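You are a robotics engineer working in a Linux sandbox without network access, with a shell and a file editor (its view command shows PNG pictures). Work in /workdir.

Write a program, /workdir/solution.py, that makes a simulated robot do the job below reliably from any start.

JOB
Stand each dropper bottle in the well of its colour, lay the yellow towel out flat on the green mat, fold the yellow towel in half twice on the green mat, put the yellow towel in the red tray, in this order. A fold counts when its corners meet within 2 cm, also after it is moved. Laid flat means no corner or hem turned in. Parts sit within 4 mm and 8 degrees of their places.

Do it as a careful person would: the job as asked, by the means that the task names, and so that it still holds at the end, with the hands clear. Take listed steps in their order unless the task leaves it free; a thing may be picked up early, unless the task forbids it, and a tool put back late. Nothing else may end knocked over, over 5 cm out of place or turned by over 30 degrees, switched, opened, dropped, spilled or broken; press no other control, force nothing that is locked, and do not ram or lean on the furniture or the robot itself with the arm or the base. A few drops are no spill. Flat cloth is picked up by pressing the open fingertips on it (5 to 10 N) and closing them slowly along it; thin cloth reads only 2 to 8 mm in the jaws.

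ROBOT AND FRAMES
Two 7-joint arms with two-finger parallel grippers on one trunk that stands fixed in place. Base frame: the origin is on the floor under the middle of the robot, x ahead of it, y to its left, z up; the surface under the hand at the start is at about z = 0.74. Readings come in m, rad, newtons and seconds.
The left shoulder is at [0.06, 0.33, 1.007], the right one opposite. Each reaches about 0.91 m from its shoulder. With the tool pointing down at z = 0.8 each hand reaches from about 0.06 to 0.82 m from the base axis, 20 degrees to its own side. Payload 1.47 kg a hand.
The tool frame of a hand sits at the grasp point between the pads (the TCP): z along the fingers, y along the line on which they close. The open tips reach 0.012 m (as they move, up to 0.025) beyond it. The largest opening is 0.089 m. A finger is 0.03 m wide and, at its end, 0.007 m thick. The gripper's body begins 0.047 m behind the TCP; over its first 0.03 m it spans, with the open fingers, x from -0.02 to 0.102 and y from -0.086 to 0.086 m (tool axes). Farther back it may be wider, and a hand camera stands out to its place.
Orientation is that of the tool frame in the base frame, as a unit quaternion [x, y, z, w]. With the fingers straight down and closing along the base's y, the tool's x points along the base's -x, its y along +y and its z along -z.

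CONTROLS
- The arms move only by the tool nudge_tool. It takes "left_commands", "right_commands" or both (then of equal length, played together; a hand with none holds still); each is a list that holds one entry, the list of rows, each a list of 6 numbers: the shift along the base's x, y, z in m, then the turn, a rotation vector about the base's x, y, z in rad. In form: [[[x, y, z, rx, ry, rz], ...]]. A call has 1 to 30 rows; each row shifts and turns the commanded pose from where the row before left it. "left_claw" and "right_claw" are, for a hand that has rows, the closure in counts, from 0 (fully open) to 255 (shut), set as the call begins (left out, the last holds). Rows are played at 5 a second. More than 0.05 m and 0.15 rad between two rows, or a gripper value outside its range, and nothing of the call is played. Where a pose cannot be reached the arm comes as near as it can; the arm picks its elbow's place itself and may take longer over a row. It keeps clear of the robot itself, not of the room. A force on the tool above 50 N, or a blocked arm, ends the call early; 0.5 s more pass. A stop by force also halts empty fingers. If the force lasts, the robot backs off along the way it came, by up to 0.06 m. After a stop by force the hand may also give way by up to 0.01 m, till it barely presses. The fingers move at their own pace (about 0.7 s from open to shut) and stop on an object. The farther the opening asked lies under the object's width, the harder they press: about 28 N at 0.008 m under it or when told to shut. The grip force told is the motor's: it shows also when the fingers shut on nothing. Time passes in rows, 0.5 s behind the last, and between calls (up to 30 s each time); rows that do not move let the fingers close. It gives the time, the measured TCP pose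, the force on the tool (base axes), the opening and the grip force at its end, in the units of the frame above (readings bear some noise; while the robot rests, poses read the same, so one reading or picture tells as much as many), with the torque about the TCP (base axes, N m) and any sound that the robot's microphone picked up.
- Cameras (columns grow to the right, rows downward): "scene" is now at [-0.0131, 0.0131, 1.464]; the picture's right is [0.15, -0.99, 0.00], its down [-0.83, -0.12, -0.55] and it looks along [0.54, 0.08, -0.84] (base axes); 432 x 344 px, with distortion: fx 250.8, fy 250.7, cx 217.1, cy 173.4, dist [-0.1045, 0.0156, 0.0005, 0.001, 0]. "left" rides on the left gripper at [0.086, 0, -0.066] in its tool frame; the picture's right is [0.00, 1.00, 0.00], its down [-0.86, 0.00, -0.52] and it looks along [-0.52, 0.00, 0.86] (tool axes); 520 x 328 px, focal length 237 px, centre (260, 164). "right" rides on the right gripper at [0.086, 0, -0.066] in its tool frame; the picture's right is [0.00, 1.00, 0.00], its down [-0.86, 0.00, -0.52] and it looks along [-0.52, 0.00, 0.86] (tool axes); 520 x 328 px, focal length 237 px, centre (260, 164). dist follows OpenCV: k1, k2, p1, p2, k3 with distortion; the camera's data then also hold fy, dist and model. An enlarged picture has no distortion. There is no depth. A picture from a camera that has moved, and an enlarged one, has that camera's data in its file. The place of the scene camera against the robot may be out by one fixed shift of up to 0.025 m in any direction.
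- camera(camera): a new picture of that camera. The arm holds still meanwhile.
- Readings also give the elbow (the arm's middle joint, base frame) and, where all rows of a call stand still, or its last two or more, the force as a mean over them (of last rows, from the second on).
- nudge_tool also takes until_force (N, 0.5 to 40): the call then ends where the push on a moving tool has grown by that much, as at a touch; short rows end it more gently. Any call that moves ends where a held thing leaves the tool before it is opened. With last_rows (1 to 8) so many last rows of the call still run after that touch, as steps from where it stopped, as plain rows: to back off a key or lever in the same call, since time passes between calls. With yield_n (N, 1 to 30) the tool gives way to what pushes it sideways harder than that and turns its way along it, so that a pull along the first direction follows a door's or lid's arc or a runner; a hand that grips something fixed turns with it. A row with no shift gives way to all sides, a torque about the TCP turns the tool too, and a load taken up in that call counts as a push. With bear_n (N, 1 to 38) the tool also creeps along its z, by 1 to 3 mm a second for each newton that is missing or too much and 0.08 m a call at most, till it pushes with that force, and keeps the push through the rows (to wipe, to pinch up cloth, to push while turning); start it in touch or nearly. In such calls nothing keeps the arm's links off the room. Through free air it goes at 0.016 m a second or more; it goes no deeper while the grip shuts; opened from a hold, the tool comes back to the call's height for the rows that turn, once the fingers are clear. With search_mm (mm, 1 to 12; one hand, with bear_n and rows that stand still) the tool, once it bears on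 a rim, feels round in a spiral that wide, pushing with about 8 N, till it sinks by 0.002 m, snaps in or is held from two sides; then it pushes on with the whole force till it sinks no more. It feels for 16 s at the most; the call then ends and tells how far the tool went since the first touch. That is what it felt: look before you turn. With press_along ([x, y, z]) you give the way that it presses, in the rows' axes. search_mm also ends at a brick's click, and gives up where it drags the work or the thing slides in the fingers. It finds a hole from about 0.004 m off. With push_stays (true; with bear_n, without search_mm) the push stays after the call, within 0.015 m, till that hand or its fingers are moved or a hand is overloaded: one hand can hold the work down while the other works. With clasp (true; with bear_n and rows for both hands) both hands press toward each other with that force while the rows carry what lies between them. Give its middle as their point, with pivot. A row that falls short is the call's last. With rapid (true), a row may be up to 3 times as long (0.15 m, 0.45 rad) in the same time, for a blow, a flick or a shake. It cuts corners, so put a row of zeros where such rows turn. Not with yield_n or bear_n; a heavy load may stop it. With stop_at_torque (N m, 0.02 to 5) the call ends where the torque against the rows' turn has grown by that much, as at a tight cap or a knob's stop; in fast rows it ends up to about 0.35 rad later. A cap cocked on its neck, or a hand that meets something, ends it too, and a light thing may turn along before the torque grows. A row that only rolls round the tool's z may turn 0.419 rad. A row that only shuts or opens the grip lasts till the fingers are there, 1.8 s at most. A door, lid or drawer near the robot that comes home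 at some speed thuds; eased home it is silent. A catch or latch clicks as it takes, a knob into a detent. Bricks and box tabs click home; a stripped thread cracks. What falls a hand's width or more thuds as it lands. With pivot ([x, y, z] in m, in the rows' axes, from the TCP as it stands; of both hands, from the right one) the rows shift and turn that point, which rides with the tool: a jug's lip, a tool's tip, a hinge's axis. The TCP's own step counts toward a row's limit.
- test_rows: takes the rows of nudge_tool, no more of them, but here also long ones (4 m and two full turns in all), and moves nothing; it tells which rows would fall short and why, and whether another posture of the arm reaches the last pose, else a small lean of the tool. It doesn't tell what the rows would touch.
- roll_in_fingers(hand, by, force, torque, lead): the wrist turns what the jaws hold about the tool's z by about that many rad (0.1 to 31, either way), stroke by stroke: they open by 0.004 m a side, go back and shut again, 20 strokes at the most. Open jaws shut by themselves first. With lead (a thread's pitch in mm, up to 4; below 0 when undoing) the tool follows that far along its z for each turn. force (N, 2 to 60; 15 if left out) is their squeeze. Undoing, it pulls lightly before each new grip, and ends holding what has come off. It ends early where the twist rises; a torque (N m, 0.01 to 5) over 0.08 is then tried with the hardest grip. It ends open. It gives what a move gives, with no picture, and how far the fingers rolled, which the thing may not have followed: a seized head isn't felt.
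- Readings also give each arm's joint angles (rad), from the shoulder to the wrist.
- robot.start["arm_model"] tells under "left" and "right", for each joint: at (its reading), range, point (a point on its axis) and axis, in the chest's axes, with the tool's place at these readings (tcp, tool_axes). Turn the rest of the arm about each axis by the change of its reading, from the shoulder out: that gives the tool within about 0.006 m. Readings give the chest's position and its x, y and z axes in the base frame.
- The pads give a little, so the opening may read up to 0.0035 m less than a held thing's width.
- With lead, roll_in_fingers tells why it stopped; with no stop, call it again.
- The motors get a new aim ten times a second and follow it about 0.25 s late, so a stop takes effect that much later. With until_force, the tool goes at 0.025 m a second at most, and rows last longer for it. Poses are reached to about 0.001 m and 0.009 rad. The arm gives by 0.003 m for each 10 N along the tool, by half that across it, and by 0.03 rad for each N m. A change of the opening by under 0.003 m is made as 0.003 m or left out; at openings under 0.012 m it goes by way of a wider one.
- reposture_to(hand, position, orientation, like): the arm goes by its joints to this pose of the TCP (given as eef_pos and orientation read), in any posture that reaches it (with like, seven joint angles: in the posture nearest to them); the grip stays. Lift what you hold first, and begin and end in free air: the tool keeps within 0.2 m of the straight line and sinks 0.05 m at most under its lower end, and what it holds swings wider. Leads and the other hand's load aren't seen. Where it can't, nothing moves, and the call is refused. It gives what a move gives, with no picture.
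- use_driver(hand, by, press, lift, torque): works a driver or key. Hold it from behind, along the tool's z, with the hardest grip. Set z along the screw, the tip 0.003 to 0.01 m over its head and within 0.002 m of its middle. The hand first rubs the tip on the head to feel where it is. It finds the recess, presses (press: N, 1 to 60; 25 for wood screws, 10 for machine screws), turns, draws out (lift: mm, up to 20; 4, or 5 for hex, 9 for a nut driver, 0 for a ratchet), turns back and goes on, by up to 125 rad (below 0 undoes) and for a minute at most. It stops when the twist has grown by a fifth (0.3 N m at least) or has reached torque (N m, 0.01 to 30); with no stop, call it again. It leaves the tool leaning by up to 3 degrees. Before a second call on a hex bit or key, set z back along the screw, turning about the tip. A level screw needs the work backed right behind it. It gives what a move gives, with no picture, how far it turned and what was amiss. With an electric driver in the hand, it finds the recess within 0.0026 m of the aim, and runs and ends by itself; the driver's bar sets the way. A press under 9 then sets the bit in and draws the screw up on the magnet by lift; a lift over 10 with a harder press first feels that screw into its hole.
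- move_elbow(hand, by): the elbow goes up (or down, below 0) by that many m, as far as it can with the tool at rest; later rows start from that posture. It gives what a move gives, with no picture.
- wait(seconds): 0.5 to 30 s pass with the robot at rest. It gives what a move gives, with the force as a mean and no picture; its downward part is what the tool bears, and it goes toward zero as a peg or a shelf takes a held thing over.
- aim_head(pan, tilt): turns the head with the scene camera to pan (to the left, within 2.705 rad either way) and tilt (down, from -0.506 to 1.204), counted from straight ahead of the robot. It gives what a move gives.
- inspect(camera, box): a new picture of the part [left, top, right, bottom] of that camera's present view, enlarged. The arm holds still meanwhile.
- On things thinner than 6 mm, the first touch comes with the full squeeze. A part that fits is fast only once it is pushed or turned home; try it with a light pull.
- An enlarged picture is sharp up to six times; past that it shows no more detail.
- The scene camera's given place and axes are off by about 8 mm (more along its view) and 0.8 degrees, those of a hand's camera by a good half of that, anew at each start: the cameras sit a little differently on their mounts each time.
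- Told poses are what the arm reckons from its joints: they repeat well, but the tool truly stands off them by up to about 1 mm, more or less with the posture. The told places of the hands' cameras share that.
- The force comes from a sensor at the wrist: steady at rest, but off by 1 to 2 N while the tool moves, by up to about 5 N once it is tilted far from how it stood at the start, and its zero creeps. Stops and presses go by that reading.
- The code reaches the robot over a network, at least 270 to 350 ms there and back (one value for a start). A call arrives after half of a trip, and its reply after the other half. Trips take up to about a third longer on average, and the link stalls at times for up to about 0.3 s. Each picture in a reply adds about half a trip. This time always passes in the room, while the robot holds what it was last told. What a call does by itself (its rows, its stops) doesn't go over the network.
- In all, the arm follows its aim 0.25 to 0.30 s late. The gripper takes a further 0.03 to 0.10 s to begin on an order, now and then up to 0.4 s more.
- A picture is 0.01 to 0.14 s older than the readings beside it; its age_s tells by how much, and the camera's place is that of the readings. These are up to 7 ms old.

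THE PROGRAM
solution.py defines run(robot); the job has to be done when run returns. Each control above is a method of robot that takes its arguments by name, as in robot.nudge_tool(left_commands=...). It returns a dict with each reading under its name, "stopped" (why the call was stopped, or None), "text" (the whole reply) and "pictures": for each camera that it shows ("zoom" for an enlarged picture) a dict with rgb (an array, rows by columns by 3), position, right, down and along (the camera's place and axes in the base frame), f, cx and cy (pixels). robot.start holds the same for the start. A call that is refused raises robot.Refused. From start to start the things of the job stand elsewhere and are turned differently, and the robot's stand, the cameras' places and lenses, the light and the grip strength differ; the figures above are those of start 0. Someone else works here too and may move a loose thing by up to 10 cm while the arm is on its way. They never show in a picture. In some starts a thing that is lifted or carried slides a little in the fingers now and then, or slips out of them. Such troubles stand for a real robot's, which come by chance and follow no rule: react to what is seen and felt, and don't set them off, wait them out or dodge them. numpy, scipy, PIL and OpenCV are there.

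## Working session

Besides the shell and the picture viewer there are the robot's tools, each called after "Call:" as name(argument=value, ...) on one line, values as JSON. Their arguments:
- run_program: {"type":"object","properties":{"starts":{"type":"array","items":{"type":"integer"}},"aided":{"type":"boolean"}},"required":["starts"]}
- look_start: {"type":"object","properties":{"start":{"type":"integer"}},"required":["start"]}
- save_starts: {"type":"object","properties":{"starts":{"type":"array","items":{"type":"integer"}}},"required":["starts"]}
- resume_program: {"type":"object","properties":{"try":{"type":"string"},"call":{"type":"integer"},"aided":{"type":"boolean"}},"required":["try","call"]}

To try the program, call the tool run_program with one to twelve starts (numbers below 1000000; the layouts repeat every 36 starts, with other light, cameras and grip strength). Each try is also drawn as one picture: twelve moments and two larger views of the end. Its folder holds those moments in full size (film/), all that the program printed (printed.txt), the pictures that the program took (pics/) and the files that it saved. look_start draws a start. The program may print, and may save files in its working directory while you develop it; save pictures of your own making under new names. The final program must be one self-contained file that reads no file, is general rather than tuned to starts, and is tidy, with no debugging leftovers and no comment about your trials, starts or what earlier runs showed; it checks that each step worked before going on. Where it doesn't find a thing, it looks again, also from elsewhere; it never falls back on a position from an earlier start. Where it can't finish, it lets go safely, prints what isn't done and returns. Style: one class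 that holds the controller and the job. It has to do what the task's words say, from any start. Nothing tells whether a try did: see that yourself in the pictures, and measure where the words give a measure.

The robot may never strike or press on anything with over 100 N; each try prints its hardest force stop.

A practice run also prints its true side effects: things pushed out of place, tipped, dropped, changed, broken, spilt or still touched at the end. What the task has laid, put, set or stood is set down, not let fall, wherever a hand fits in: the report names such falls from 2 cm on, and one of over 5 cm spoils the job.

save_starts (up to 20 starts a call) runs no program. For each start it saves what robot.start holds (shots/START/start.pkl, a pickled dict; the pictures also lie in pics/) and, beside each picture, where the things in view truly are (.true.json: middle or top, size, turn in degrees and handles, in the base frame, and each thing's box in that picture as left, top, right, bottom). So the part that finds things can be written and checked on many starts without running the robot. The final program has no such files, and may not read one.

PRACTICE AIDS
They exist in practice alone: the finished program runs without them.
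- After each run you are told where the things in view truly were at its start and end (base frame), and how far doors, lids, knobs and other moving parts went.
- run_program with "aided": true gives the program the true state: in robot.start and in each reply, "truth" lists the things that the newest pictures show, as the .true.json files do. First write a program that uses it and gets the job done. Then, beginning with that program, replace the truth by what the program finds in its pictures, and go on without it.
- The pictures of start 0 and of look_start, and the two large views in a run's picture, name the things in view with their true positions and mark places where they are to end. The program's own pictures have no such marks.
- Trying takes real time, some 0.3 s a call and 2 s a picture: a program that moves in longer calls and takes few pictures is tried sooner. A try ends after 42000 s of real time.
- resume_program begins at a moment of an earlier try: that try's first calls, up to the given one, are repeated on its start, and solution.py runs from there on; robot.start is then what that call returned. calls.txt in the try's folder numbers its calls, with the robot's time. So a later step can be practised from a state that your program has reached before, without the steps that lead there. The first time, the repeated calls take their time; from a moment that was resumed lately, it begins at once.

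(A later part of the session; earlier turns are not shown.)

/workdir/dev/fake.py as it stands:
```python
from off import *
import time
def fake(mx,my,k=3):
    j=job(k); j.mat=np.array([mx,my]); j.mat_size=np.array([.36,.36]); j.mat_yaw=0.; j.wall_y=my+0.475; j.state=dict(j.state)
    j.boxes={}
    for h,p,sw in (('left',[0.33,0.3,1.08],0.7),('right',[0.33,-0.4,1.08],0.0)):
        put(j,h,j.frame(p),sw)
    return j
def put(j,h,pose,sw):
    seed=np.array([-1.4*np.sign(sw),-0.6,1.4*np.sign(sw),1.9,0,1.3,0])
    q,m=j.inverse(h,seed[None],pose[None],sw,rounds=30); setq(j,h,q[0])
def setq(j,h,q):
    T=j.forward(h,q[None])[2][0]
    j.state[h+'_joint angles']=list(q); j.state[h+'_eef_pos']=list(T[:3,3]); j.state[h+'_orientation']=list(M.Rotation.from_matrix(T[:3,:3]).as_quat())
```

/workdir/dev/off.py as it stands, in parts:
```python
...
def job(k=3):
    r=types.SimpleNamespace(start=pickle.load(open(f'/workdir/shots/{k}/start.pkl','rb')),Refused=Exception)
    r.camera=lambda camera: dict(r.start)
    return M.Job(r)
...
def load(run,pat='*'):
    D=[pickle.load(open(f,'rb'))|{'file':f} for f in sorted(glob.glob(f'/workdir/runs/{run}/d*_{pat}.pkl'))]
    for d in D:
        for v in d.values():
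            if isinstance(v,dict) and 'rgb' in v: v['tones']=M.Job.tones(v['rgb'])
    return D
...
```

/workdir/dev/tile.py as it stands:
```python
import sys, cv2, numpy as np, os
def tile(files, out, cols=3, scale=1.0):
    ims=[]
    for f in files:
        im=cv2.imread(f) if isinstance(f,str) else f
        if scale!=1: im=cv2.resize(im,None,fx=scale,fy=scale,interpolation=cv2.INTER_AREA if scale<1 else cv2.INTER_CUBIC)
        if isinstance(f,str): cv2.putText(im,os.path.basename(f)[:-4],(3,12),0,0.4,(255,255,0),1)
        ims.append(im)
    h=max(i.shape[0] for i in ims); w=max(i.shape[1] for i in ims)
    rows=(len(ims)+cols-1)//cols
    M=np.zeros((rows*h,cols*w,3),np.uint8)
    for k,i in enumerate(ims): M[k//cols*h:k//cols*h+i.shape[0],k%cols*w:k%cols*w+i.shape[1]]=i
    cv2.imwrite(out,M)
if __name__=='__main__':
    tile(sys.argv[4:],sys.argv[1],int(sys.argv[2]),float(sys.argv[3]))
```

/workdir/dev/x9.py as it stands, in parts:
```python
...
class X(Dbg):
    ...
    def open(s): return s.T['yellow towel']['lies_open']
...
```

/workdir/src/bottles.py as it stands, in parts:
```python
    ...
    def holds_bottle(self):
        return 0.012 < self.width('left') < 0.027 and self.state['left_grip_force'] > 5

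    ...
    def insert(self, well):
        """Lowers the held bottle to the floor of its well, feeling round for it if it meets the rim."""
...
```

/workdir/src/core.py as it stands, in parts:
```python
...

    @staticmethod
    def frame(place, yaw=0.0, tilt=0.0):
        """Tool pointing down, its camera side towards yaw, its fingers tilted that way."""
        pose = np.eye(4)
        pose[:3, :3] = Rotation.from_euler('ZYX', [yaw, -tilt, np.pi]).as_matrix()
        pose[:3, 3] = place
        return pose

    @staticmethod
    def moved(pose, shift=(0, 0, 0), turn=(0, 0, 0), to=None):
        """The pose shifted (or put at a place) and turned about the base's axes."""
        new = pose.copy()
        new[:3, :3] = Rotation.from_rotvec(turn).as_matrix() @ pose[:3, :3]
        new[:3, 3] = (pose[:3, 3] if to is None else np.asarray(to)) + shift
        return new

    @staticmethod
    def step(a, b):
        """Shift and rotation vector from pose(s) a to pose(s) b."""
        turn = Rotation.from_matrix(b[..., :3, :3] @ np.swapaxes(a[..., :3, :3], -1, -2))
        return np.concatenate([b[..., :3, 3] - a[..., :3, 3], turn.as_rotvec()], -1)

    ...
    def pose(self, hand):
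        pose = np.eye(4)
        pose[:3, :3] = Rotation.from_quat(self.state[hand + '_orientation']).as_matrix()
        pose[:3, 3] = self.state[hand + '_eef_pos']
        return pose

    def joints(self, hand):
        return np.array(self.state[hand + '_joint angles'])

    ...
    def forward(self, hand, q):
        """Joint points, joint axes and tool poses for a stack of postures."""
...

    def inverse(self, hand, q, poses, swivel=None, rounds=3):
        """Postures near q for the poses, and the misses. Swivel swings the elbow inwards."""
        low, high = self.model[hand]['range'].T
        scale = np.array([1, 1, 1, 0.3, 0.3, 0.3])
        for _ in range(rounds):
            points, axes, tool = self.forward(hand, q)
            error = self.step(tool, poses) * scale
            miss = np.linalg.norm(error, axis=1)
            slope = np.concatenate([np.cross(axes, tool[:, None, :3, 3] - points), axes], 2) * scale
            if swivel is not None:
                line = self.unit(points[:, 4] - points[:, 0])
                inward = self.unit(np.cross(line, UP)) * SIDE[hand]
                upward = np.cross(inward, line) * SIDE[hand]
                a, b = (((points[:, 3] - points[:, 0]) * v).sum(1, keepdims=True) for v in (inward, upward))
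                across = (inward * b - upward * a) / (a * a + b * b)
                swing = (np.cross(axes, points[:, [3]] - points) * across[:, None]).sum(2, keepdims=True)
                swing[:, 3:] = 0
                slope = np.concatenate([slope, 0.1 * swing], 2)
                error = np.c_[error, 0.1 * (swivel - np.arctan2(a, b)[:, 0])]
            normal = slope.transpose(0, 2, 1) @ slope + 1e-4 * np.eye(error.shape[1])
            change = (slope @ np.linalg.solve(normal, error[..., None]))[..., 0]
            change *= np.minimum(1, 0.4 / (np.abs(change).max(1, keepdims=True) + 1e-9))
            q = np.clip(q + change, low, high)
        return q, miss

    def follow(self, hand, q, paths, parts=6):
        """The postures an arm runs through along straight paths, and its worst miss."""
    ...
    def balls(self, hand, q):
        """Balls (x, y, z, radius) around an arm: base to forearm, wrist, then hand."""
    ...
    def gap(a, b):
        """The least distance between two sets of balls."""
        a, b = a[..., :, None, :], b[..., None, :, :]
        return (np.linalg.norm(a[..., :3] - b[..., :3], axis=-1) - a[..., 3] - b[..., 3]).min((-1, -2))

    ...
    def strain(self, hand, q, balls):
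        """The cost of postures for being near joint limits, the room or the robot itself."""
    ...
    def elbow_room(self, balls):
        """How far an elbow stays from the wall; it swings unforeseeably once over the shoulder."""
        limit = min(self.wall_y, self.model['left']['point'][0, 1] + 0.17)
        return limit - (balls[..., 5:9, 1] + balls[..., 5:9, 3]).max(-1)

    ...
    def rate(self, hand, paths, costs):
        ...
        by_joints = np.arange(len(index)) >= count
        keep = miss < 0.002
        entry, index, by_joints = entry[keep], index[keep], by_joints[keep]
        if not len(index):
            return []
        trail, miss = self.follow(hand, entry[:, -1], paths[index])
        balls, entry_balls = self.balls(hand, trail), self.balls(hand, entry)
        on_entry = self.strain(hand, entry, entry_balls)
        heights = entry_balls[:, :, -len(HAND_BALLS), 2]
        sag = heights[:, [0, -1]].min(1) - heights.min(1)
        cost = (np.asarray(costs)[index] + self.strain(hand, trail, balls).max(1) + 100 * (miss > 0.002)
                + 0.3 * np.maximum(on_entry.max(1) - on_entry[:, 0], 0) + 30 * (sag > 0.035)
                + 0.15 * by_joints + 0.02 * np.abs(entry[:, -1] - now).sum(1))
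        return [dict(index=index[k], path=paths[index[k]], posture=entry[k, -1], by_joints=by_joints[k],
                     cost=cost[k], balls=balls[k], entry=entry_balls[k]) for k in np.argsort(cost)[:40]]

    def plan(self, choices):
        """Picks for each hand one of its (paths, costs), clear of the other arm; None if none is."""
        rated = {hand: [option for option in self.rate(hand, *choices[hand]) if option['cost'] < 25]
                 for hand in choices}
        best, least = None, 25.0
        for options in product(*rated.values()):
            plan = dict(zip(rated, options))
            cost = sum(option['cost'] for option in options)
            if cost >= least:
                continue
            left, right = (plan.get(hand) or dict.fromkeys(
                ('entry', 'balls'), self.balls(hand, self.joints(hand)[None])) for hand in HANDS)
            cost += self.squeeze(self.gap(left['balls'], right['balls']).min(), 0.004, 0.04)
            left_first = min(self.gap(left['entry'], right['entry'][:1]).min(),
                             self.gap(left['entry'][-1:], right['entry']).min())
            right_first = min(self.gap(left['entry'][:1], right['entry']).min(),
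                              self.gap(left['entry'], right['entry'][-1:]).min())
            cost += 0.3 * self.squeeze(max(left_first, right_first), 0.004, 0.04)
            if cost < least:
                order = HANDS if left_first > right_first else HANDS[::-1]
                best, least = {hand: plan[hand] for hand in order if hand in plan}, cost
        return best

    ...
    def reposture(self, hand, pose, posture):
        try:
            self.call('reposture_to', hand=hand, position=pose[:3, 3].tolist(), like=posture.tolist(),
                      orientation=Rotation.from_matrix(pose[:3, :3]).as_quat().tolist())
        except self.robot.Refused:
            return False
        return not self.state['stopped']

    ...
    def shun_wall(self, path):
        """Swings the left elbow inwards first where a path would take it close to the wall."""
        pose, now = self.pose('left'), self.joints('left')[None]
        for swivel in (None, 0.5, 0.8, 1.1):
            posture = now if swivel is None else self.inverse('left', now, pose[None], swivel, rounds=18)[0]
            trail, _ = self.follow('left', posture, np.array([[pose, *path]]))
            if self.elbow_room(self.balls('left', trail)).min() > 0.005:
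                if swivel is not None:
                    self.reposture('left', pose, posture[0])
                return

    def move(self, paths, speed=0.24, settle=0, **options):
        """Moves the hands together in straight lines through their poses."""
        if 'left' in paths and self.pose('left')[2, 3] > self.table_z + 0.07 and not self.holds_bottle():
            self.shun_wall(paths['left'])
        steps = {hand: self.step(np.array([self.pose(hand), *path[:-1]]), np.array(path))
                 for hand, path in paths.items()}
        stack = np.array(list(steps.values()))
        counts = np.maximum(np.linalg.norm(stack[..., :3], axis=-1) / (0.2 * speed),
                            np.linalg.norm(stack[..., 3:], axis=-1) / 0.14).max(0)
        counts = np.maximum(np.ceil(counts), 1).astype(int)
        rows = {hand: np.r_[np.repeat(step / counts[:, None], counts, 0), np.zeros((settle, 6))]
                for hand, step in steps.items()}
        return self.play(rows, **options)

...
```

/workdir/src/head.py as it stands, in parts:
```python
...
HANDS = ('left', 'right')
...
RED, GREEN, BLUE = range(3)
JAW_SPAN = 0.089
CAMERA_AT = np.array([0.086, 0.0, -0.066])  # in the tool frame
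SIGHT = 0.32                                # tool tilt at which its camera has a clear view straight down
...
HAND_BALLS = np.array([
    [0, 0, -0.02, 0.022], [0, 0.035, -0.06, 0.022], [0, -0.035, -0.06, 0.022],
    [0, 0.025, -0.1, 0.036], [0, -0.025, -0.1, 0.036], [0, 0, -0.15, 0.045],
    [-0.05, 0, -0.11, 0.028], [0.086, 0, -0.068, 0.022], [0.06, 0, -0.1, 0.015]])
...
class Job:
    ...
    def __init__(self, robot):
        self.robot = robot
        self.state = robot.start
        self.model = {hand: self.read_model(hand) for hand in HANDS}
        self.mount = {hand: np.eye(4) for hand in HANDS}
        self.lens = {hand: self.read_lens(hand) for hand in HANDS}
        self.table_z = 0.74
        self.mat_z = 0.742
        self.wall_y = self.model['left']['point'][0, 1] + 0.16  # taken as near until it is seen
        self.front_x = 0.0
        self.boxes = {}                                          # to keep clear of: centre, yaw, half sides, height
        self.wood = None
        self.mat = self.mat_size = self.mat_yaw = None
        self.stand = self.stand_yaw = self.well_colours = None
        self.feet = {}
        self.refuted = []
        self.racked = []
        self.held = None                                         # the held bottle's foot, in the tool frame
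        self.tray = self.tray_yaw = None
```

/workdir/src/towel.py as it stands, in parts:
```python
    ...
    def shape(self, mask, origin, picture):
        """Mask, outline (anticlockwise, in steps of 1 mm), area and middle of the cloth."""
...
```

```bash
cd /workdir; for r in 027_start13 027_start18 027_start5 026_start5 026_start8 026_start18 026_start23; do echo == $r; grep -n "NONE\|found\|FAILED\|bottles " runs/$r/log.txt | cut -c1-150 | head -8; done; ls runs/027_start13 | head -5; ls runs/027_start13 | grep -v pkl; python3 - <<'E'
import sys; sys.path.insert(0,'dev')
from off import *
for r in ['027_start13','027_start18','027_start5','027_start21']:
    D=load(r,'zoom'); 
    names=[n for n in D[-1]['truth'] if 'stand' in n or 'rack' in n]
    print(r,names,[ (D[i]['truth'][n].get('centre') or D[i]['truth'][n].get('top'),D[i]['truth'][n].get('yaw')) for n in names[:1] for i in (0,-1)], D[0]['mat'])
E
```

```text
== 027_start13
2:   plan FAILED [('left', 9)] best {'left': [31.5, 31.6]}
3:[53 t=95 r=269] found 9/11 {'blue': 1, 'teal': 2, 'white': 2, 'red': 2, 'yellow': 3, 'pink': 1, 'orange': 2, 'purple': 1, 'green': 7}
56:[175 t=285 r=990]   well shift [-0.2  0. ] NONE foot-true [ 1.  -0.9 -0.9] tilt 1 w 0.0168
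57:[175 t=285 r=990] FAILED red {'name': 'red dropper bottle', 'centre': [0.827, 0.413, 0.842], 'size': [0.025, 0.025, 0.077], 'yaw': -44.0, 'tilt': 1
59:[211 t=345 r=1165] found 2/3 {'red': 5, 'brown': 4}
70:[234 t=384 r=1298]   well shift [0.2 0.2] NONE foot-true [ 0.9 -1.  -2.9] tilt 1 w 0.0168
71:[234 t=384 r=1298] FAILED red {'name': 'red dropper bottle', 'centre': [0.827, 0.413, 0.845], 'size': [0.025, 0.025, 0.077], 'yaw': -14.0, 'tilt': 
73:   plan FAILED [('left', 9)] best {'left': [31.9, 32.1]}
== 027_start18
2:[44 t=83 r=236] found 11/11 {'blue': 1, 'red': 2, 'purple': 3, 'yellow': 5, 'teal': 7, 'pink': 5, 'green': 4, 'white': 7, 'orange': 1, 'black': 3, '
105:[277 t=456 r=1723] bottles True [0, 1, 2, 3, 4, 5, 6, 7, 8, 9, 10]
109:   plan FAILED [('left', 30), ('right', 30)] best {'left': [3.4, 3.7], 'right': [0.1, 0.3]}
120:   plan FAILED [('left', 30), ('right', 30)] best {'left': [0.3, 0.6], 'right': []}
131:   plan FAILED [('left', 30), ('right', 30)] best {'left': [104.0, 204.0], 'right': [2.6, 32.8]}
141:   plan FAILED [('left', 30), ('right', 30)] best {'left': [0.3, 0.6], 'right': [0.3, 0.3]}
== 027_start5
2:   plan FAILED [('left', 9)] best {'left': [138.1, 138.3]}
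3:[48 t=82 r=252] found 11/11 {'yellow': 2, 'blue': 4, 'white': 4, 'purple': 5, 'green': 2, 'orange': 1, 'red': 2, 'black': 2, 'pink': 3, 'brown': 3, 
24:[98 t=160 r=564] FAILED black {'name': 'black dropper bottle', 'centre': [0.483, 0.302, 0.811], 'size': [0.025, 0.025, 0.077], 'yaw': -161.0, 'tilt
26:   plan FAILED [('left', 9)] best {'left': [168.1, 168.4]}
27:[119 t=191 r=664] found 10/10 {'yellow': 1, 'blue': 5, 'pink': 1, 'purple': 4, 'green': 5, 'orange': 1, 'red': 2, 'teal': 8, 'black': 7, 'brown': 3
54:   plan FAILED [('left', 42)] best {'left': [165.2, 207.6]}
83:   plan FAILED [('left', 42)] best {'left': [102.9, 103.0]}
91:   plan FAILED [('left', 42)] best {'left': [32.7, 103.4]}
== 026_start5
3:[46 t=80 r=231] found 10
15:[79 t=130 r=392] FAILED white {'name': 'white dropper bottle', 'centre': [0.478, 0.26, 0.807], 'size': [0.025, 0.025, 0.077], 'yaw': -49.0, 'tilt':
== 026_start8
3:[39 t=74 r=203] found 10
19:[84 t=147 r=436] FAILED black {'name': 'black dropper bottle', 'centre': [0.678, 0.302, 0.807], 'size': [0.025, 0.025, 0.077], 'yaw': 140.0, 'tilt'
== 026_start18
4:[41 t=80 r=222] found 10
5:[44 t=85 r=236] aim white NONE coarse [-277.5 -139.5] tilt 0.25
6:[44 t=85 r=236] FAILED white {'name': 'white dropper bottle', 'centre': [0.758, 0.415, 0.778], 'size': [0.025, 0.025, 0.077], 'yaw': 171.0, 'tilt': 
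7:[57 t=108 r=294] aim white NONE coarse [-277.5 -141.5] tilt 0.25
8:[57 t=108 r=294] FAILED white {'name': 'white dropper bottle', 'centre': [0.758, 0.415, 0.778], 'size': [0.025, 0.025, 0.077], 'yaw': 171.0, 'tilt':
42:[167 t=296 r=865] FAILED teal {'name': 'teal dropper bottle', 'centre': [0.827, 0.362, 0.822], 'size': [0.025, 0.025, 0.077], 'yaw': 147.0, 'tilt':
== 026_start23
3:[39 t=69 r=195] found 11
15:[71 t=119 r=360] FAILED white {'name': 'white dropper bottle', 'centre': [0.727, 0.257, 0.807], 'size': [0.025, 0.025, 0.077], 'yaw': -38.0, 'tilt'
calls.txt
d001_zoom.pkl
d002_zoom.pkl
d003_zoom.pkl
d004_zoom.pkl
calls.txt
film
film.png
joints.txt
log.txt
pics
printed.txt
solution.py
027_start13 ['bottle stand'] [([0.78, 0.35, 0.767], -90.0), ([0.78, 0.35, 0.767], -90.0)] [0.6611 0.0749]
027_start18 ['bottle stand'] [([0.83, 0.3, 0.767], -90.0), ([0.83, 0.3, 0.767], -90.0)] [0.7106 0.0245]
027_start5 ['bottle stand'] [([0.53, 0.3, 0.767], -90.0), ([0.522, 0.295, 0.767], -85.0)] [0.4098 0.0249]
027_start21 ['bottle stand'] [([0.73, 0.3, 0.767], -90.0), ([0.73, 0.3, 0.767], -90.0)] [0.6102 0.025 ]
```

```bash
cd /workdir; grep -v "well contrast" runs/027_start5/log.txt | cut -c1-170 | sed -n '10,30p;50,58p;80,120p'
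```

```text
[71 t=119 r=409] aim black err [-1.8  0.1] coarse [-0.2 -2.1] tilt 0.01
[75 t=126 r=435]   well shift [-3.6  2.7]  foot-true [-0.9 -0.2 -0.9] tilt 0 w 0.0168
[77 t=128 r=443]   well shift [-2.2 -1.2]  foot-true [-0.9  0.8 -1.1] tilt 0 w 0.0168
[79 t=132 r=460]   touch after 10.2/14 F[-0.1, 0.3, 0.5] held y 0.3
[82 t=136 r=478]   touch after 9.7/14 F[-0.1, 0.0, 0.5] held y 0.3
[85 t=140 r=493]   touch after 9.1/14 F[0.1, -0.1, 0.3] held y 0.3
[88 t=145 r=509]   touch after 10.1/14 F[-0.1, 0.1, 0.3] held y 0.3
[91 t=149 r=526]   touch after 10.1/14 F[0.0, 0.1, 0.2] held y 0.3
[94 t=154 r=541]   touch after 10.3/14 F[-0.1, 0.2, 0.7] held y 0.3
[97 t=158 r=558]   touch after 10.7/14 F[-0.4, 0.0, 0.7] held y 0.3
[98 t=160 r=564] FAILED black {'name': 'black dropper bottle', 'centre': [0.483, 0.302, 0.811], 'size': [0.025, 0.025, 0.077], 'yaw': -161.0, 'tilt': 0, 'foot_top_z': [0.
[102 t=168 r=593]   touch after 12.0/24 F[-0.4, 0.0, 0.4] held y 0.3
   plan FAILED [('left', 9)] best {'left': [168.1, 168.4]}
[119 t=191 r=664] found 10/10 {'yellow': 1, 'blue': 5, 'pink': 1, 'purple': 4, 'green': 5, 'orange': 1, 'red': 2, 'teal': 8, 'black': 7, 'brown': 3}
[121 t=194 r=677] aim black err [-2.7  1.7] coarse [-3.2 -6.1] tilt 0.00
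[125 t=201 r=707]   well shift [-0.3  0. ]  foot-true [-2.5  0.5 -2.8] tilt 1 w 0.0168
[127 t=204 r=718]   well shift [0.4 0. ]  foot-true [-2.9 -0.2 -2.5] tilt 1 w 0.0168
[129 t=208 r=735]   touch after 11.5/14 F[-0.2, 0.0, 0.1] held y -0.3
[134 t=215 r=775]   touch after 5.0/12 F[-0.2, 0.1, 0.1] held y -0.3
[138 t=220 r=793] aim brown err [-2.3 -0.1] coarse [ 0.8 -3.1] tilt 0.01
[142 t=226 r=815]   well shift [-0.6  0.3]  foot-true [-2.4  0.7 -0.6] tilt 0 w 0.0168
[208 t=330 r=1185] aim teal err [-2.1  1.6] coarse [5.8 5.9] tilt 0.01
[212 t=338 r=1208]   well shift [-0.9  0.3]  foot-true [-1.9 -0.2 -0.3] tilt 1 w 0.0168
[214 t=340 r=1217]   well shift [0. 0.]  foot-true [-2.2  0.5 -0.6] tilt 1 w 0.0168
[218 t=347 r=1244]   touch after 2.7/12 F[0.2, 0.1, -0.1] held y -0.3
[222 t=352 r=1261] aim green err [-1.8  1.6] coarse [-5.2  0.9] tilt 0.01
[226 t=359 r=1286]   well shift [0.3 0. ]  foot-true [-2.5 -1.3 -1. ] tilt 0 w 0.0168
[228 t=361 r=1294]   well shift [ 0.  -0.2]  foot-true [-2.1  0.7 -1.6] tilt 0 w 0.0168
[232 t=368 r=1322]   touch after 3.0/12 F[0.2, 0.0, 0.1] held y -0.3
[236 t=373 r=1341] aim yellow err [-2.   1.4] coarse [0.8 0.9] tilt 0.01
[306 t=494 r=1784]   touch after 13.4/14 F[-1.1, -0.6, 0.5] held y -0.3
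[311 t=502 r=1825]   touch after 5.5/12 F[0.4, -0.6, 0.4] held y -0.3
     filled 0 1.90 own 0.43 best 3
     filled 0 1.56 own 0.44 best 3
     filled 1 1.49 own 0.11 best 1
     filled 2 1.49 own 0.14 best 2
     filled 3 1.88 own 0.25 best 3
     filled 4 1.69 own 0.20 best 4
     filled 5 1.51 own 0.20 best 5
     filled 6 1.67 own 0.10 best 6
     filled 7 1.91 own 0.36 best 7
     filled 8 1.71 own 0.19 best 8
     filled 9 1.74 own 0.08 best 9
     filled 10 2.02 own 0.07 best 10
   plan FAILED [('left', 9)] best {'left': [138.1, 138.3]}
[346 t=556 r=2006] found 0/1 {}
[363 t=585 r=2104] bottles False [1, 2, 3, 4, 5, 6, 7, 8, 9, 10]
```

```bash
cd /workdir; sed -n '1,14p' runs/027_start5/log.txt | cut -c1-200; python3 - <<'E'
import sys; sys.path.insert(0,'dev')
from off import *
D=load('027_start5','zoom')
for d in D[:9]: print(d['n'],d['truth']['bottle stand'].get('centre'),d['truth']['bottle stand'].get('yaw'),d['state']['left_eef_pos'], d['truth'].get('black dropper bottle',{}).get('centre'))
E
sed -n '55,76p' runs/027_start5/calls.txt | cut -c1-220
```

```text
[33 t=58 r=174] survey True [0.40982664 0.02486306] 0.475 -0.230
   plan FAILED [('left', 9)] best {'left': [138.1, 138.3]}
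[48 t=82 r=252] found 11/11 {'yellow': 2, 'blue': 4, 'white': 4, 'purple': 5, 'green': 2, 'orange': 1, 'red': 2, 'black': 2, 'pink': 3, 'brown': 3, 'teal': 9}
[50 t=85 r=265] aim white err [-2.1  1. ] coarse [-3.2  1.9] tilt 0.00
     well contrast 2.33 unlike [0.01 0.03 0.06]
[54 t=93 r=295]   well shift [-0.6  0.3]  foot-true [-1.4  1.1 -0.3] tilt 1 w 0.0168
     well contrast 2.29 unlike [0.01 0.06 0.17]
[56 t=95 r=306]   well shift [0.6 0. ]  foot-true [-1.7  0.8 -0.8] tilt 1 w 0.0168
[58 t=99 r=322]   touch after 10.9/14 F[0.0, -0.1, -0.3] held y 0.1
[61 t=104 r=342]   touch after 10.3/14 F[0.1, -0.1, -0.4] held y 0.1
[66 t=111 r=374]   touch after 2.9/12 F[-0.2, 0.1, 0.0] held y 0.1
[71 t=119 r=409] aim black err [-1.8  0.1] coarse [-0.2 -2.1] tilt 0.01
     well contrast 1.18 unlike [0.26 0.32 0.32]
[75 t=126 r=435]   well shift [-3.6  2.7]  foot-true [-0.9 -0.2 -0.9] tilt 0 w 0.0168
37 [0.53, 0.3, 0.767] -90.0 [0.468, 0.3009, 0.939] [0.427, 0.32, 0.778]
40 [0.53, 0.3, 0.767] -90.0 [0.4651, 0.2038, 0.905] [0.427, 0.32, 0.778]
50 [0.53, 0.3, 0.767] -90.0 [0.2822, 0.2915, 0.8699] [0.427, 0.32, 0.778]
54 [0.53, 0.3, 0.767] -90.0 [0.4839, 0.2579, 0.9104] [0.427, 0.32, 0.778]
56 [0.53, 0.3, 0.767] -90.0 [0.4818, 0.2586, 0.8499] [0.427, 0.32, 0.778]
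71 [0.522, 0.295, 0.767] -85.0 [0.4263, 0.3181, 0.8787] [0.427, 0.32, 0.778]
75 [0.522, 0.295, 0.767] -85.0 [0.4839, 0.3006, 0.9177] [0.485, 0.301, 0.878]
77 [0.522, 0.295, 0.767] -85.0 [0.4789, 0.3036, 0.8495] [0.48, 0.303, 0.81]
107 [0.522, 0.295, 0.767] -85.0 [0.463, 0.3021, 0.9391] [0.331, 0.105, 0.78]
55 95.0 s nudge_tool
56 95.3 s inspect
57 96.6 s nudge_tool
58 98.8 s nudge_tool
59 100.2 s nudge_tool
60 101.2 s nudge_tool
61 103.5 s nudge_tool
62 104.7 s nudge_tool
63 105.9 s nudge_tool
64 108.0 s nudge_tool
65 109.3 s nudge_tool
66 110.9 s nudge_tool
67 112.2 s nudge_tool
68 116.0 s reposture_to
69 117.5 s nudge_tool
70 119.1 s nudge_tool
71 119.5 s inspect
72 121.5 s nudge_tool
73 123.5 s nudge_tool
74 125.6 s nudge_tool
75 125.9 s inspect
76 127.8 s nudge_tool
```

```bash
cd /workdir; python3 - <<'E'
import sys; sys.path.insert(0,'dev')
from off import *
j=job(5)
L={eval(l)[0]:eval(l) for l in open('runs/027_start5/joints.txt')}
for n in (66,67,68,69,70): print(L[n][1],L[n][2],L[n][4],L[n][8])
a,b=np.array(L[67][2]),np.array(L[68][2])
q=a+np.linspace(0,1,15)[:,None]*(b-a)
T=j.forward('left',q)[2]
for t in T: print(t[:3,3]+0.025*t[:3,2], t[:3,2])
# how many repostures in the bottle phase and their sag
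for run in ('027_start5','027_start13','027_start18'):
    L=[eval(l) for l in open(f'runs/{run}/joints.txt')]
    out=[]
    for p,c in zip(L,L[1:]):
        if c[1]=='reposture_to' and np.abs(np.subtract(c[2],p[2])).max()>0.05:
            a,b=np.array(p[2]),np.array(c[2]); T=j.forward('left',a+np.linspace(0,1,21)[:,None]*(b-a))[2]
            z=T[:,2,3]; out.append((c[0],round(z.min()-0.74,3),round(min(z[0],z[-1])-z.min(),3)))
    print(run,[o for o in out if o[1]<0.17])
E
```

```text
nudge_tool [-0.778, 0.168, 0.946, 2.368, -0.22, 0.686, 0.332] [0.4847, 0.2582, 0.8269] None
nudge_tool [-0.785, 0.168, 0.949, 2.37, -0.208, 0.682, 0.318] [0.4846, 0.2583, 0.8269] None
reposture_to [1.504, 0.461, -1.36, 2.335, 0.653, 0.817, -0.314] [0.4848, 0.2584, 0.8273] [1.5227976896852577, 0.500736072268625, -1.3820176934527275, 2.332019979055023, 0.6972139744389794, 0.8361457668319916, -0.34544630956641664]
nudge_tool [1.717, 0.421, -1.613, 2.302, 0.546, 0.93, -0.248] [0.4845, 0.2578, 0.8778] None
nudge_tool [1.993, 0.529, -1.995, 2.517, 0.604, 0.949, -0.44] [0.4263, 0.3181, 0.8787] None
[0.4844 0.2576 0.8013] [ 0.0008 -0.006  -1.    ]
[0.4736 0.253  0.7864] [-0.0522 -0.032  -0.9981]
[0.4625 0.2498 0.7715] [-0.1033 -0.0509 -0.9934]
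[0.4516 0.2483 0.7574] [-0.1504 -0.0625 -0.9867]
[0.4416 0.2486 0.7446] [-0.1915 -0.0671 -0.9792]
[0.4331 0.2507 0.7337] [-0.2248 -0.0655 -0.9722]
[0.4267 0.2543 0.7253] [-0.2488 -0.0585 -0.9668]
[0.4231 0.2591 0.72  ] [-0.262  -0.0476 -0.9639]
[0.4228 0.2642 0.7183] [-0.2633 -0.0341 -0.9641]
[0.4259 0.2691 0.7205] [-0.252  -0.0197 -0.9675]
[0.4326 0.2727 0.727 ] [-0.2275 -0.0063 -0.9738]
[0.4425 0.2742 0.7383] [-0.1895  0.0039 -0.9819]
[0.4551 0.2727 0.7544] [-0.1383  0.0086 -0.9903]
[0.4694 0.2675 0.7756] [-0.0749  0.0052 -0.9972]
[0.4845 0.2582 0.8019] [-0.0009 -0.0088 -1.    ]
027_start5 [(25, np.float64(0.144), np.float64(0.0)), (28, np.float64(0.144), np.float64(0.0)), (38, np.float64(0.165), np.float64(0.0)), (41, np.float64(0.164), np.float64(0.0)), (68, np.float64(0.002), np.float64(0.084)), (108, np.float64(0.165), np.float64(0.0)), (111, np.float64(0.165), np.float64(0.0)), (182, np.float64(0.12), np.float64(0.03)), (206, np.float64(0.148), np.float64(0.0)), (286, np.float64(0.165), np.float64(0.0)), (289, np.float64(0.165), np.float64(0.0)), (322, np.float64(0.165), np.float64(0.0)), (325, np.float64(0.166), np.float64(0.0)), (350, np.float64(0.165), np.float64(0.0))]
027_start13 [(24, np.float64(0.145), np.float64(0.0)), (54, np.float64(0.13), np.float64(0.0)), (153, np.float64(0.165), np.float64(0.003)), (185, np.float64(0.165), np.float64(0.0)), (212, np.float64(0.162), np.float64(0.007)), (267, np.float64(0.166), np.float64(0.0)), (350, np.float64(0.166), np.float64(0.0))]
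027_start18 [(23, np.float64(0.129), np.float64(0.015)), (26, np.float64(0.128), np.float64(0.016)), (45, np.float64(0.125), np.float64(0.0)), (246, np.float64(0.131), np.float64(0.035)), (287, np.float64(0.097), np.float64(0.0)), (316, np.float64(0.075), np.float64(0.021)), (387, np.float64(0.093), np.float64(0.0))]
```

```bash
cd /workdir
cp -r src dev/src_027
python3 - <<'E'
import re
p='/workdir/src/core.py'; s=open(p).read()
def rep(a,b):
    global s
    assert s.count(a)==1,(s.count(a),a); s=s.replace(a,b)
rep("""        self.boxes = {}                                          # to keep clear of: centre, yaw, half sides, height
""","") if False else None
rep('''    def inverse(self, hand, q, poses, swivel=None, rounds=3):
        """Postures near q for the poses, and the misses. Swivel swings the elbow inwards."""
        low, high = self.model[hand]['range'].T
        scale = np.array([1, 1, 1, 0.3, 0.3, 0.3])
        for _ in range(rounds):
            points, axes, tool = self.forward(hand, q)
            error = self.step(tool, poses) * scale
            miss = np.linalg.norm(error, axis=1)
            slope = np.concatenate([np.cross(axes, tool[:, None, :3, 3] - points), axes], 2) * scale
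''','''    @staticmethod
    def slopes(points, axes, tool):
        """How the tool's pose changes with each joint."""
        return np.concatenate([np.cross(axes, tool[:, None, :3, 3] - points), axes], 2) * POSE_SCALE

    def agility(self, hand, q):
        """How far postures are from those in which the tool cannot move every way."""
        slope = self.slopes(*self.forward(hand, q.reshape(-1, 7)))
        return np.sqrt(np.abs(np.linalg.eigvalsh(slope.transpose(0, 2, 1) @ slope)[:, 0])).reshape(q.shape[:-1])

    def inverse(self, hand, q, poses, swivel=None, rounds=3):
        """Postures near q for the poses, and the misses. Swivel swings the elbow inwards."""
        low, high = self.model[hand]['range'].T
        for _ in range(rounds):
            points, axes, tool = self.forward(hand, q)
            error = self.step(tool, poses) * POSE_SCALE
            miss = np.linalg.norm(error, axis=1)
            slope = self.slopes(points, axes, tool)
''')
rep('''    @staticmethod
    def squeeze(room''','''    def arm_room(self, left, right):
        """The least room between the two arms; elbows and forearms need more than hands."""
        return min(self.gap(left, right).min(), self.gap(left[..., 4:10, :], right[..., 4:10, :]).min() / 2 - 0.003)

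    @staticmethod
    def squeeze(room''')
rep('''        heights = entry_balls[:, :, -len(HAND_BALLS), 2]
        sag = heights[:, [0, -1]].min(1) - heights.min(1)
        cost = (np.asarray(costs)[index] + self.strain(hand, trail, balls).max(1) + 100 * (miss > 0.002)
                + 0.3 * np.maximum(on_entry.max(1) - on_entry[:, 0], 0) + 30 * (sag > 0.035)
                + 0.15 * by_joints + 0.02 * np.abs(entry[:, -1] - now).sum(1))
''','''        heights = entry_balls[:, :, -len(HAND_BALLS), 2] - self.table_z - 0.045
        ends = heights[:, [0, -1]].min(1)
        sags = heights.min(1) < np.clip(self.clutter + 0.015, ends - 0.045, ends - 0.01)
        stiff = np.minimum(self.agility(hand, trail).min(1), self.agility(hand, entry[:, 1:]).min(1) + by_joints)
        cost = (np.asarray(costs)[index] + self.strain(hand, trail, balls).max(1) + 100 * (miss > 0.002)
                + 0.3 * np.maximum(on_entry.max(1) - on_entry[:, 0], 0) + 30 * sags + 2 * self.squeeze(stiff, 0.018, 0.045)
                + 0.15 * by_joints + 0.02 * np.abs(entry[:, -1] - now).sum(1))
''')
rep('''        best, least = None, 25.0
''','''        now = {hand: self.balls(hand, self.joints(hand)[None]) for hand in HANDS}
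        tightest = min(0.004, self.arm_room(*now.values()) - 0.003)
        best, least = None, 25.0
''')
rep('''            left, right = (plan.get(hand) or dict.fromkeys(
                ('entry', 'balls'), self.balls(hand, self.joints(hand)[None])) for hand in HANDS)
            cost += self.squeeze(self.gap(left['balls'], right['balls']).min(), 0.004, 0.04)
            left_first = min(self.gap(left['entry'], right['entry'][:1]).min(),
                             self.gap(left['entry'][-1:], right['entry']).min())
            right_first = min(self.gap(left['entry'][:1], right['entry']).min(),
                              self.gap(left['entry'], right['entry'][-1:]).min())
            cost += 0.3 * self.squeeze(max(left_first, right_first), 0.004, 0.04)
''','''            left, right = (plan.get(hand) or dict(entry=now[hand], balls=now[hand]) for hand in HANDS)
            cost += self.squeeze(self.arm_room(left['balls'], right['balls']), 0.004, 0.04)
            if cost >= least:
                continue
            left_first = min(self.arm_room(left['entry'], right['entry'][:1]), self.arm_room(left['entry'][-1:], right['entry']))
            right_first = min(self.arm_room(left['entry'][:1], right['entry']), self.arm_room(left['entry'], right['entry'][-1:]))
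            cost += 0.3 * self.squeeze(max(left_first, right_first), tightest, 0.04)
''')
rep('''        pose, now = self.pose('left'), self.joints('left')[None]
        for swivel in (None, 0.5, 0.8, 1.1):
            posture = now if swivel is None else self.inverse('left', now, pose[None], swivel, rounds=18)[0]
            trail, _ = self.follow('left', posture, np.array([[pose, *path]]))
            if self.elbow_room(self.balls('left', trail)).min() > 0.005:
                if swivel is not None:
                    self.reposture('left', pose, posture[0])
                return
''','''        pose, posture, steps = self.pose('left'), self.joints('left')[None], []
        while len(steps) < 14:
            trail, _ = self.follow('left', posture, np.array([[pose, *path]]))
            if self.elbow_room(self.balls('left', trail)).min() > (0.025 if steps else 0.005):
                for posture in steps if pose[2, 3] < self.table_z + 0.22 else steps[-1:]:
                    self.reposture('left', pose, posture)
                return
            posture = self.inverse('left', self.inverse('left', posture, pose[None], 1.2, rounds=1)[0], pose[None])[0]
            steps.append(posture[0])
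''')
rep('''        if 'left' in paths and self.pose('left')[2, 3] > self.table_z + 0.07 and not self.holds_bottle():''',
'''        if ('left' in paths and not self.holds_bottle()
                and max(self.pose('left')[2, 3], paths['left'][-1][2, 3]) > self.table_z + 0.1):''')
open(p,'w').write(s)
p='/workdir/src/head.py'; s=open(p).read()
rep('''JAW_SPAN = 0.089
''','''POSE_SCALE = np.array([1, 1, 1, 0.3, 0.3, 0.3])  # weighs turns against shifts
JAW_SPAN = 0.089
''')
rep('''        self.wood = None
''','''        self.clutter = 0.12                                      # height of what else may stand on the table
        self.wood = None
''')
open(p,'w').write(s)
E
python3 - <<'E'
import sys; sys.path.insert(0,'/workdir/dev')
from fake import *
j=job(5); j.state=dict(j.state); j.wall_y=0.5
setq(j,'left',np.array([-0.785, 0.168, 0.949, 2.37, -0.208, 0.682, 0.318]))
def rp(h,pose,q):
    a=j.joints(h); T=j.forward(h,a+np.linspace(0,1,11)[:,None]*(q-a))[2]; print(q,np.linalg.norm(T[:,:3,3]-pose[:3,3],axis=1).max(),j.elbow_room(j.balls(h,q[None]))); setq(j,h,q)
j.reposture=rp
j.shun_wall([j.moved(j.pose('left'),[0,0,0.052])])
# start postures
for k in range(36):
    j=job(k); j.state=dict(j.state); j.reposture=lambda h,p,q:(print(k,round(p[2,3],2),q,np.abs(q-j.joints(h)).max().round(2),j.elbow_room(j.balls(h,j.joints(h)[None])),j.elbow_room(j.balls(h,q[None]))),setq(j,h,q))
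    j.shun_wall([j.moved(j.pose('left'),[0,0.02,0])])
E
```

```text
[-0.3775  0.1134  0.5423  2.3733 -0.0847  0.671   0.2269] 0.0027957871634418244 [0.0257]
1 1.09 [-0.1179 -0.5344  0.227   2.1617  0.115   1.5034 -3.0543] 0.38 [-0.0089] [0.0429]
3 1.06 [-0.1241 -0.5289  0.2553  2.2354  0.1292  1.4222 -3.0543] 0.39 [-0.0075] [0.0451]
5 1.05 [-0.7219 -0.4885  0.6408  2.1508  0.2881  1.3996 -3.0543] 1.04 [-0.0102] [0.1119]
6 1.1 [-0.4379 -0.6009  0.4332  2.148   0.2396  1.5491 -3.0543] 1.36 [-0.0931] [0.094]
7 1.0 [-0.2263 -0.3003  0.3147  2.2489  0.0992  1.1828 -3.0543] 1.18 [-0.0596] [0.0431]
10 1.01 [-0.1636 -0.2083  0.3231  2.1265  0.0701  1.2139 -3.0131] 0.8 [-0.0059] [0.0374]
12 1.06 [-0.0315 -0.4768  0.2162  2.2027  0.1006  1.4109 -2.9988] 0.4 [-0.014] [0.0335]
13 1.1 [-0.3228 -0.5004  0.4267  2.0809  0.2001  1.5235 -3.0543] 1.16 [-0.0611] [0.0716]
16 1.06 [-0.2254 -0.5046  0.3668  2.2115  0.1786  1.4066 -3.0543] 0.78 [-0.0357] [0.06]
17 1.02 [ 0.0302 -0.3505  0.2719  2.236   0.0974  1.2457 -2.8867] 0.4 [-0.0002] [0.0341]
18 1.01 [-0.1645 -0.1789  0.3498  2.1097  0.0655  1.201  -2.9851] 0.8 [0.001] [0.0378]
19 1.07 [-0.6451 -0.6925  0.5664  2.2364  0.3498  1.5248 -3.0543] 1.18 [-0.05] [0.1387]
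21 1.1 [-0.303  -0.3867  0.4214  2.0054  0.1552  1.491  -3.0543] 0.79 [-0.0132] [0.0595]
28 1.03 [-0.3349 -0.3231  0.3812  2.169   0.1236  1.2761 -3.0543] 0.75 [-0.0106] [0.0524]
29 1.03 [-0.3117 -0.4472  0.5181  2.2258  0.2231  1.3167 -3.0355] 0.79 [-0.0121] [0.0719]
30 1.0 [-0.3155 -0.2305  0.3601  2.168   0.0867  1.1912 -3.0543] 0.77 [-0.0053] [0.0418]
31 1.06 [-0.0631 -0.4823  0.2435  2.205   0.1116  1.4082 -3.0083] 0.4 [-0.0101] [0.0378]
33 1.07 [-0.006  -0.4463  0.22    2.1774  0.0956  1.4018 -2.9666] 0.4 [-0.0123] [0.0318]
35 1.08 [-0.3027 -0.451   0.4737  2.0994  0.2017  1.4516 -3.0365] 0.79 [-0.0146] [0.0686]
```

```bash
cd /workdir; for r in 027_start5 027_start13 027_start21 027_start1 027_start3; do python3 - <<E
import numpy as np,pickle
L=[eval(l) for l in open('runs/$r/joints.txt')]
k=int('$r'.split('start')[1]); print('$r',pickle.load(open(f'shots/{k}/start.pkl','rb'))['left_joint angles'])
for l in L[:5]: print('  ',l[0],l[1],l[2],l[6],None if l[8] is None else np.round(l[8],2))
E
done
```

```text
027_start5 [0.321, -0.384, -0.195, 2.162, -0.075, 1.356, -2.986]
   3 reposture_to [0.079, -0.375, 0.005, 2.162, 0.002, 1.353, -3.058] 0.014 [-0.85 -0.54  0.72  2.15  0.35  1.42 -3.05]
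   4 nudge_tool [0.08, -0.375, 0.003, 2.162, 0.0, 1.353, -3.058] 0.014 None
   5 nudge_tool [-0.459, -0.78, 0.361, 2.318, 0.248, 1.569, -0.798] 0.114 None
   7 nudge_tool [-0.457, -0.78, 0.361, 2.316, 0.248, 1.571, -0.799] 0.114 None
   9 nudge_tool [-0.457, -0.78, 0.36, 2.316, 0.248, 1.571, -0.799] 0.114 None
027_start13 [0.841, -0.503, -0.433, 2.08, -0.204, 1.525, -2.674]
   3 reposture_to [-0.195, -0.478, 0.335, 2.084, 0.154, 1.513, -3.047] 0.054 [-0.57 -0.57  0.59  2.07  0.31  1.56 -3.05]
   4 nudge_tool [-0.192, -0.478, 0.332, 2.086, 0.154, 1.513, -3.046] 0.053 None
   5 nudge_tool [-0.82, -0.899, 0.546, 2.288, 0.424, 1.665, -1.011] 0.198 None
   7 nudge_tool [-0.819, -0.897, 0.546, 2.286, 0.422, 1.667, -1.012] 0.198 None
   9 nudge_tool [-0.819, -0.899, 0.546, 2.286, 0.422, 1.667, -1.012] 0.198 None
027_start21 [0.49, -0.354, -0.209, 2.007, -0.072, 1.482, -2.84]
   3 reposture_to [-0.246, -0.379, 0.38, 2.007, 0.136, 1.487, -3.044] 0.053 [-0.73 -0.5   0.72  1.99  0.32  1.54 -3.05]
   4 nudge_tool [-0.244, -0.38, 0.379, 2.009, 0.134, 1.485, -3.044] 0.053 None
   5 nudge_tool [-0.805, -0.908, 0.539, 2.295, 0.419, 1.66, -1.007] 0.197 None
   7 nudge_tool [-0.805, -0.906, 0.539, 2.293, 0.417, 1.66, -1.009] 0.197 None
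   9 nudge_tool [-0.805, -0.906, 0.539, 2.293, 0.417, 1.66, -1.009] 0.197 None
027_start1 [0.267, -0.518, -0.052, 2.164, -0.026, 1.496, -2.918]
   3 reposture_to [-0.049, -0.527, 0.178, 2.162, 0.089, 1.499, -3.042] 0.033 [-0.55 -0.63  0.52  2.15  0.29  1.55 -3.05]
   4 nudge_tool [-0.047, -0.527, 0.176, 2.162, 0.087, 1.499, -3.042] 0.033 None
   5 nudge_tool [-0.848, -0.918, 0.56, 2.288, 0.436, 1.677, -0.429] 0.207 None
   7 nudge_tool [-0.846, -0.92, 0.56, 2.288, 0.436, 1.677, -0.431] 0.207 None
   9 nudge_tool [-0.845, -0.918, 0.56, 2.288, 0.436, 1.677, -0.431] 0.206 None
027_start3 [0.267, -0.508, -0.042, 2.238, -0.021, 1.412, -2.908]
   3 reposture_to [-0.075, -0.524, 0.218, 2.236, 0.11, 1.421, -3.044] 0.038 [-0.55 -0.63  0.56  2.22  0.32  1.48 -3.05]
   4 nudge_tool [-0.073, -0.524, 0.216, 2.236, 0.108, 1.421, -3.042] 0.038 None
   5 nudge_tool [-0.876, -0.934, 0.572, 2.286, 0.45, 1.688, -0.454] 0.214 None
   7 nudge_tool [-0.876, -0.932, 0.572, 2.286, 0.45, 1.688, -0.452] 0.214 None
   9 nudge_tool [-0.876, -0.934, 0.571, 2.286, 0.45, 1.688, -0.452] 0.214 None
```

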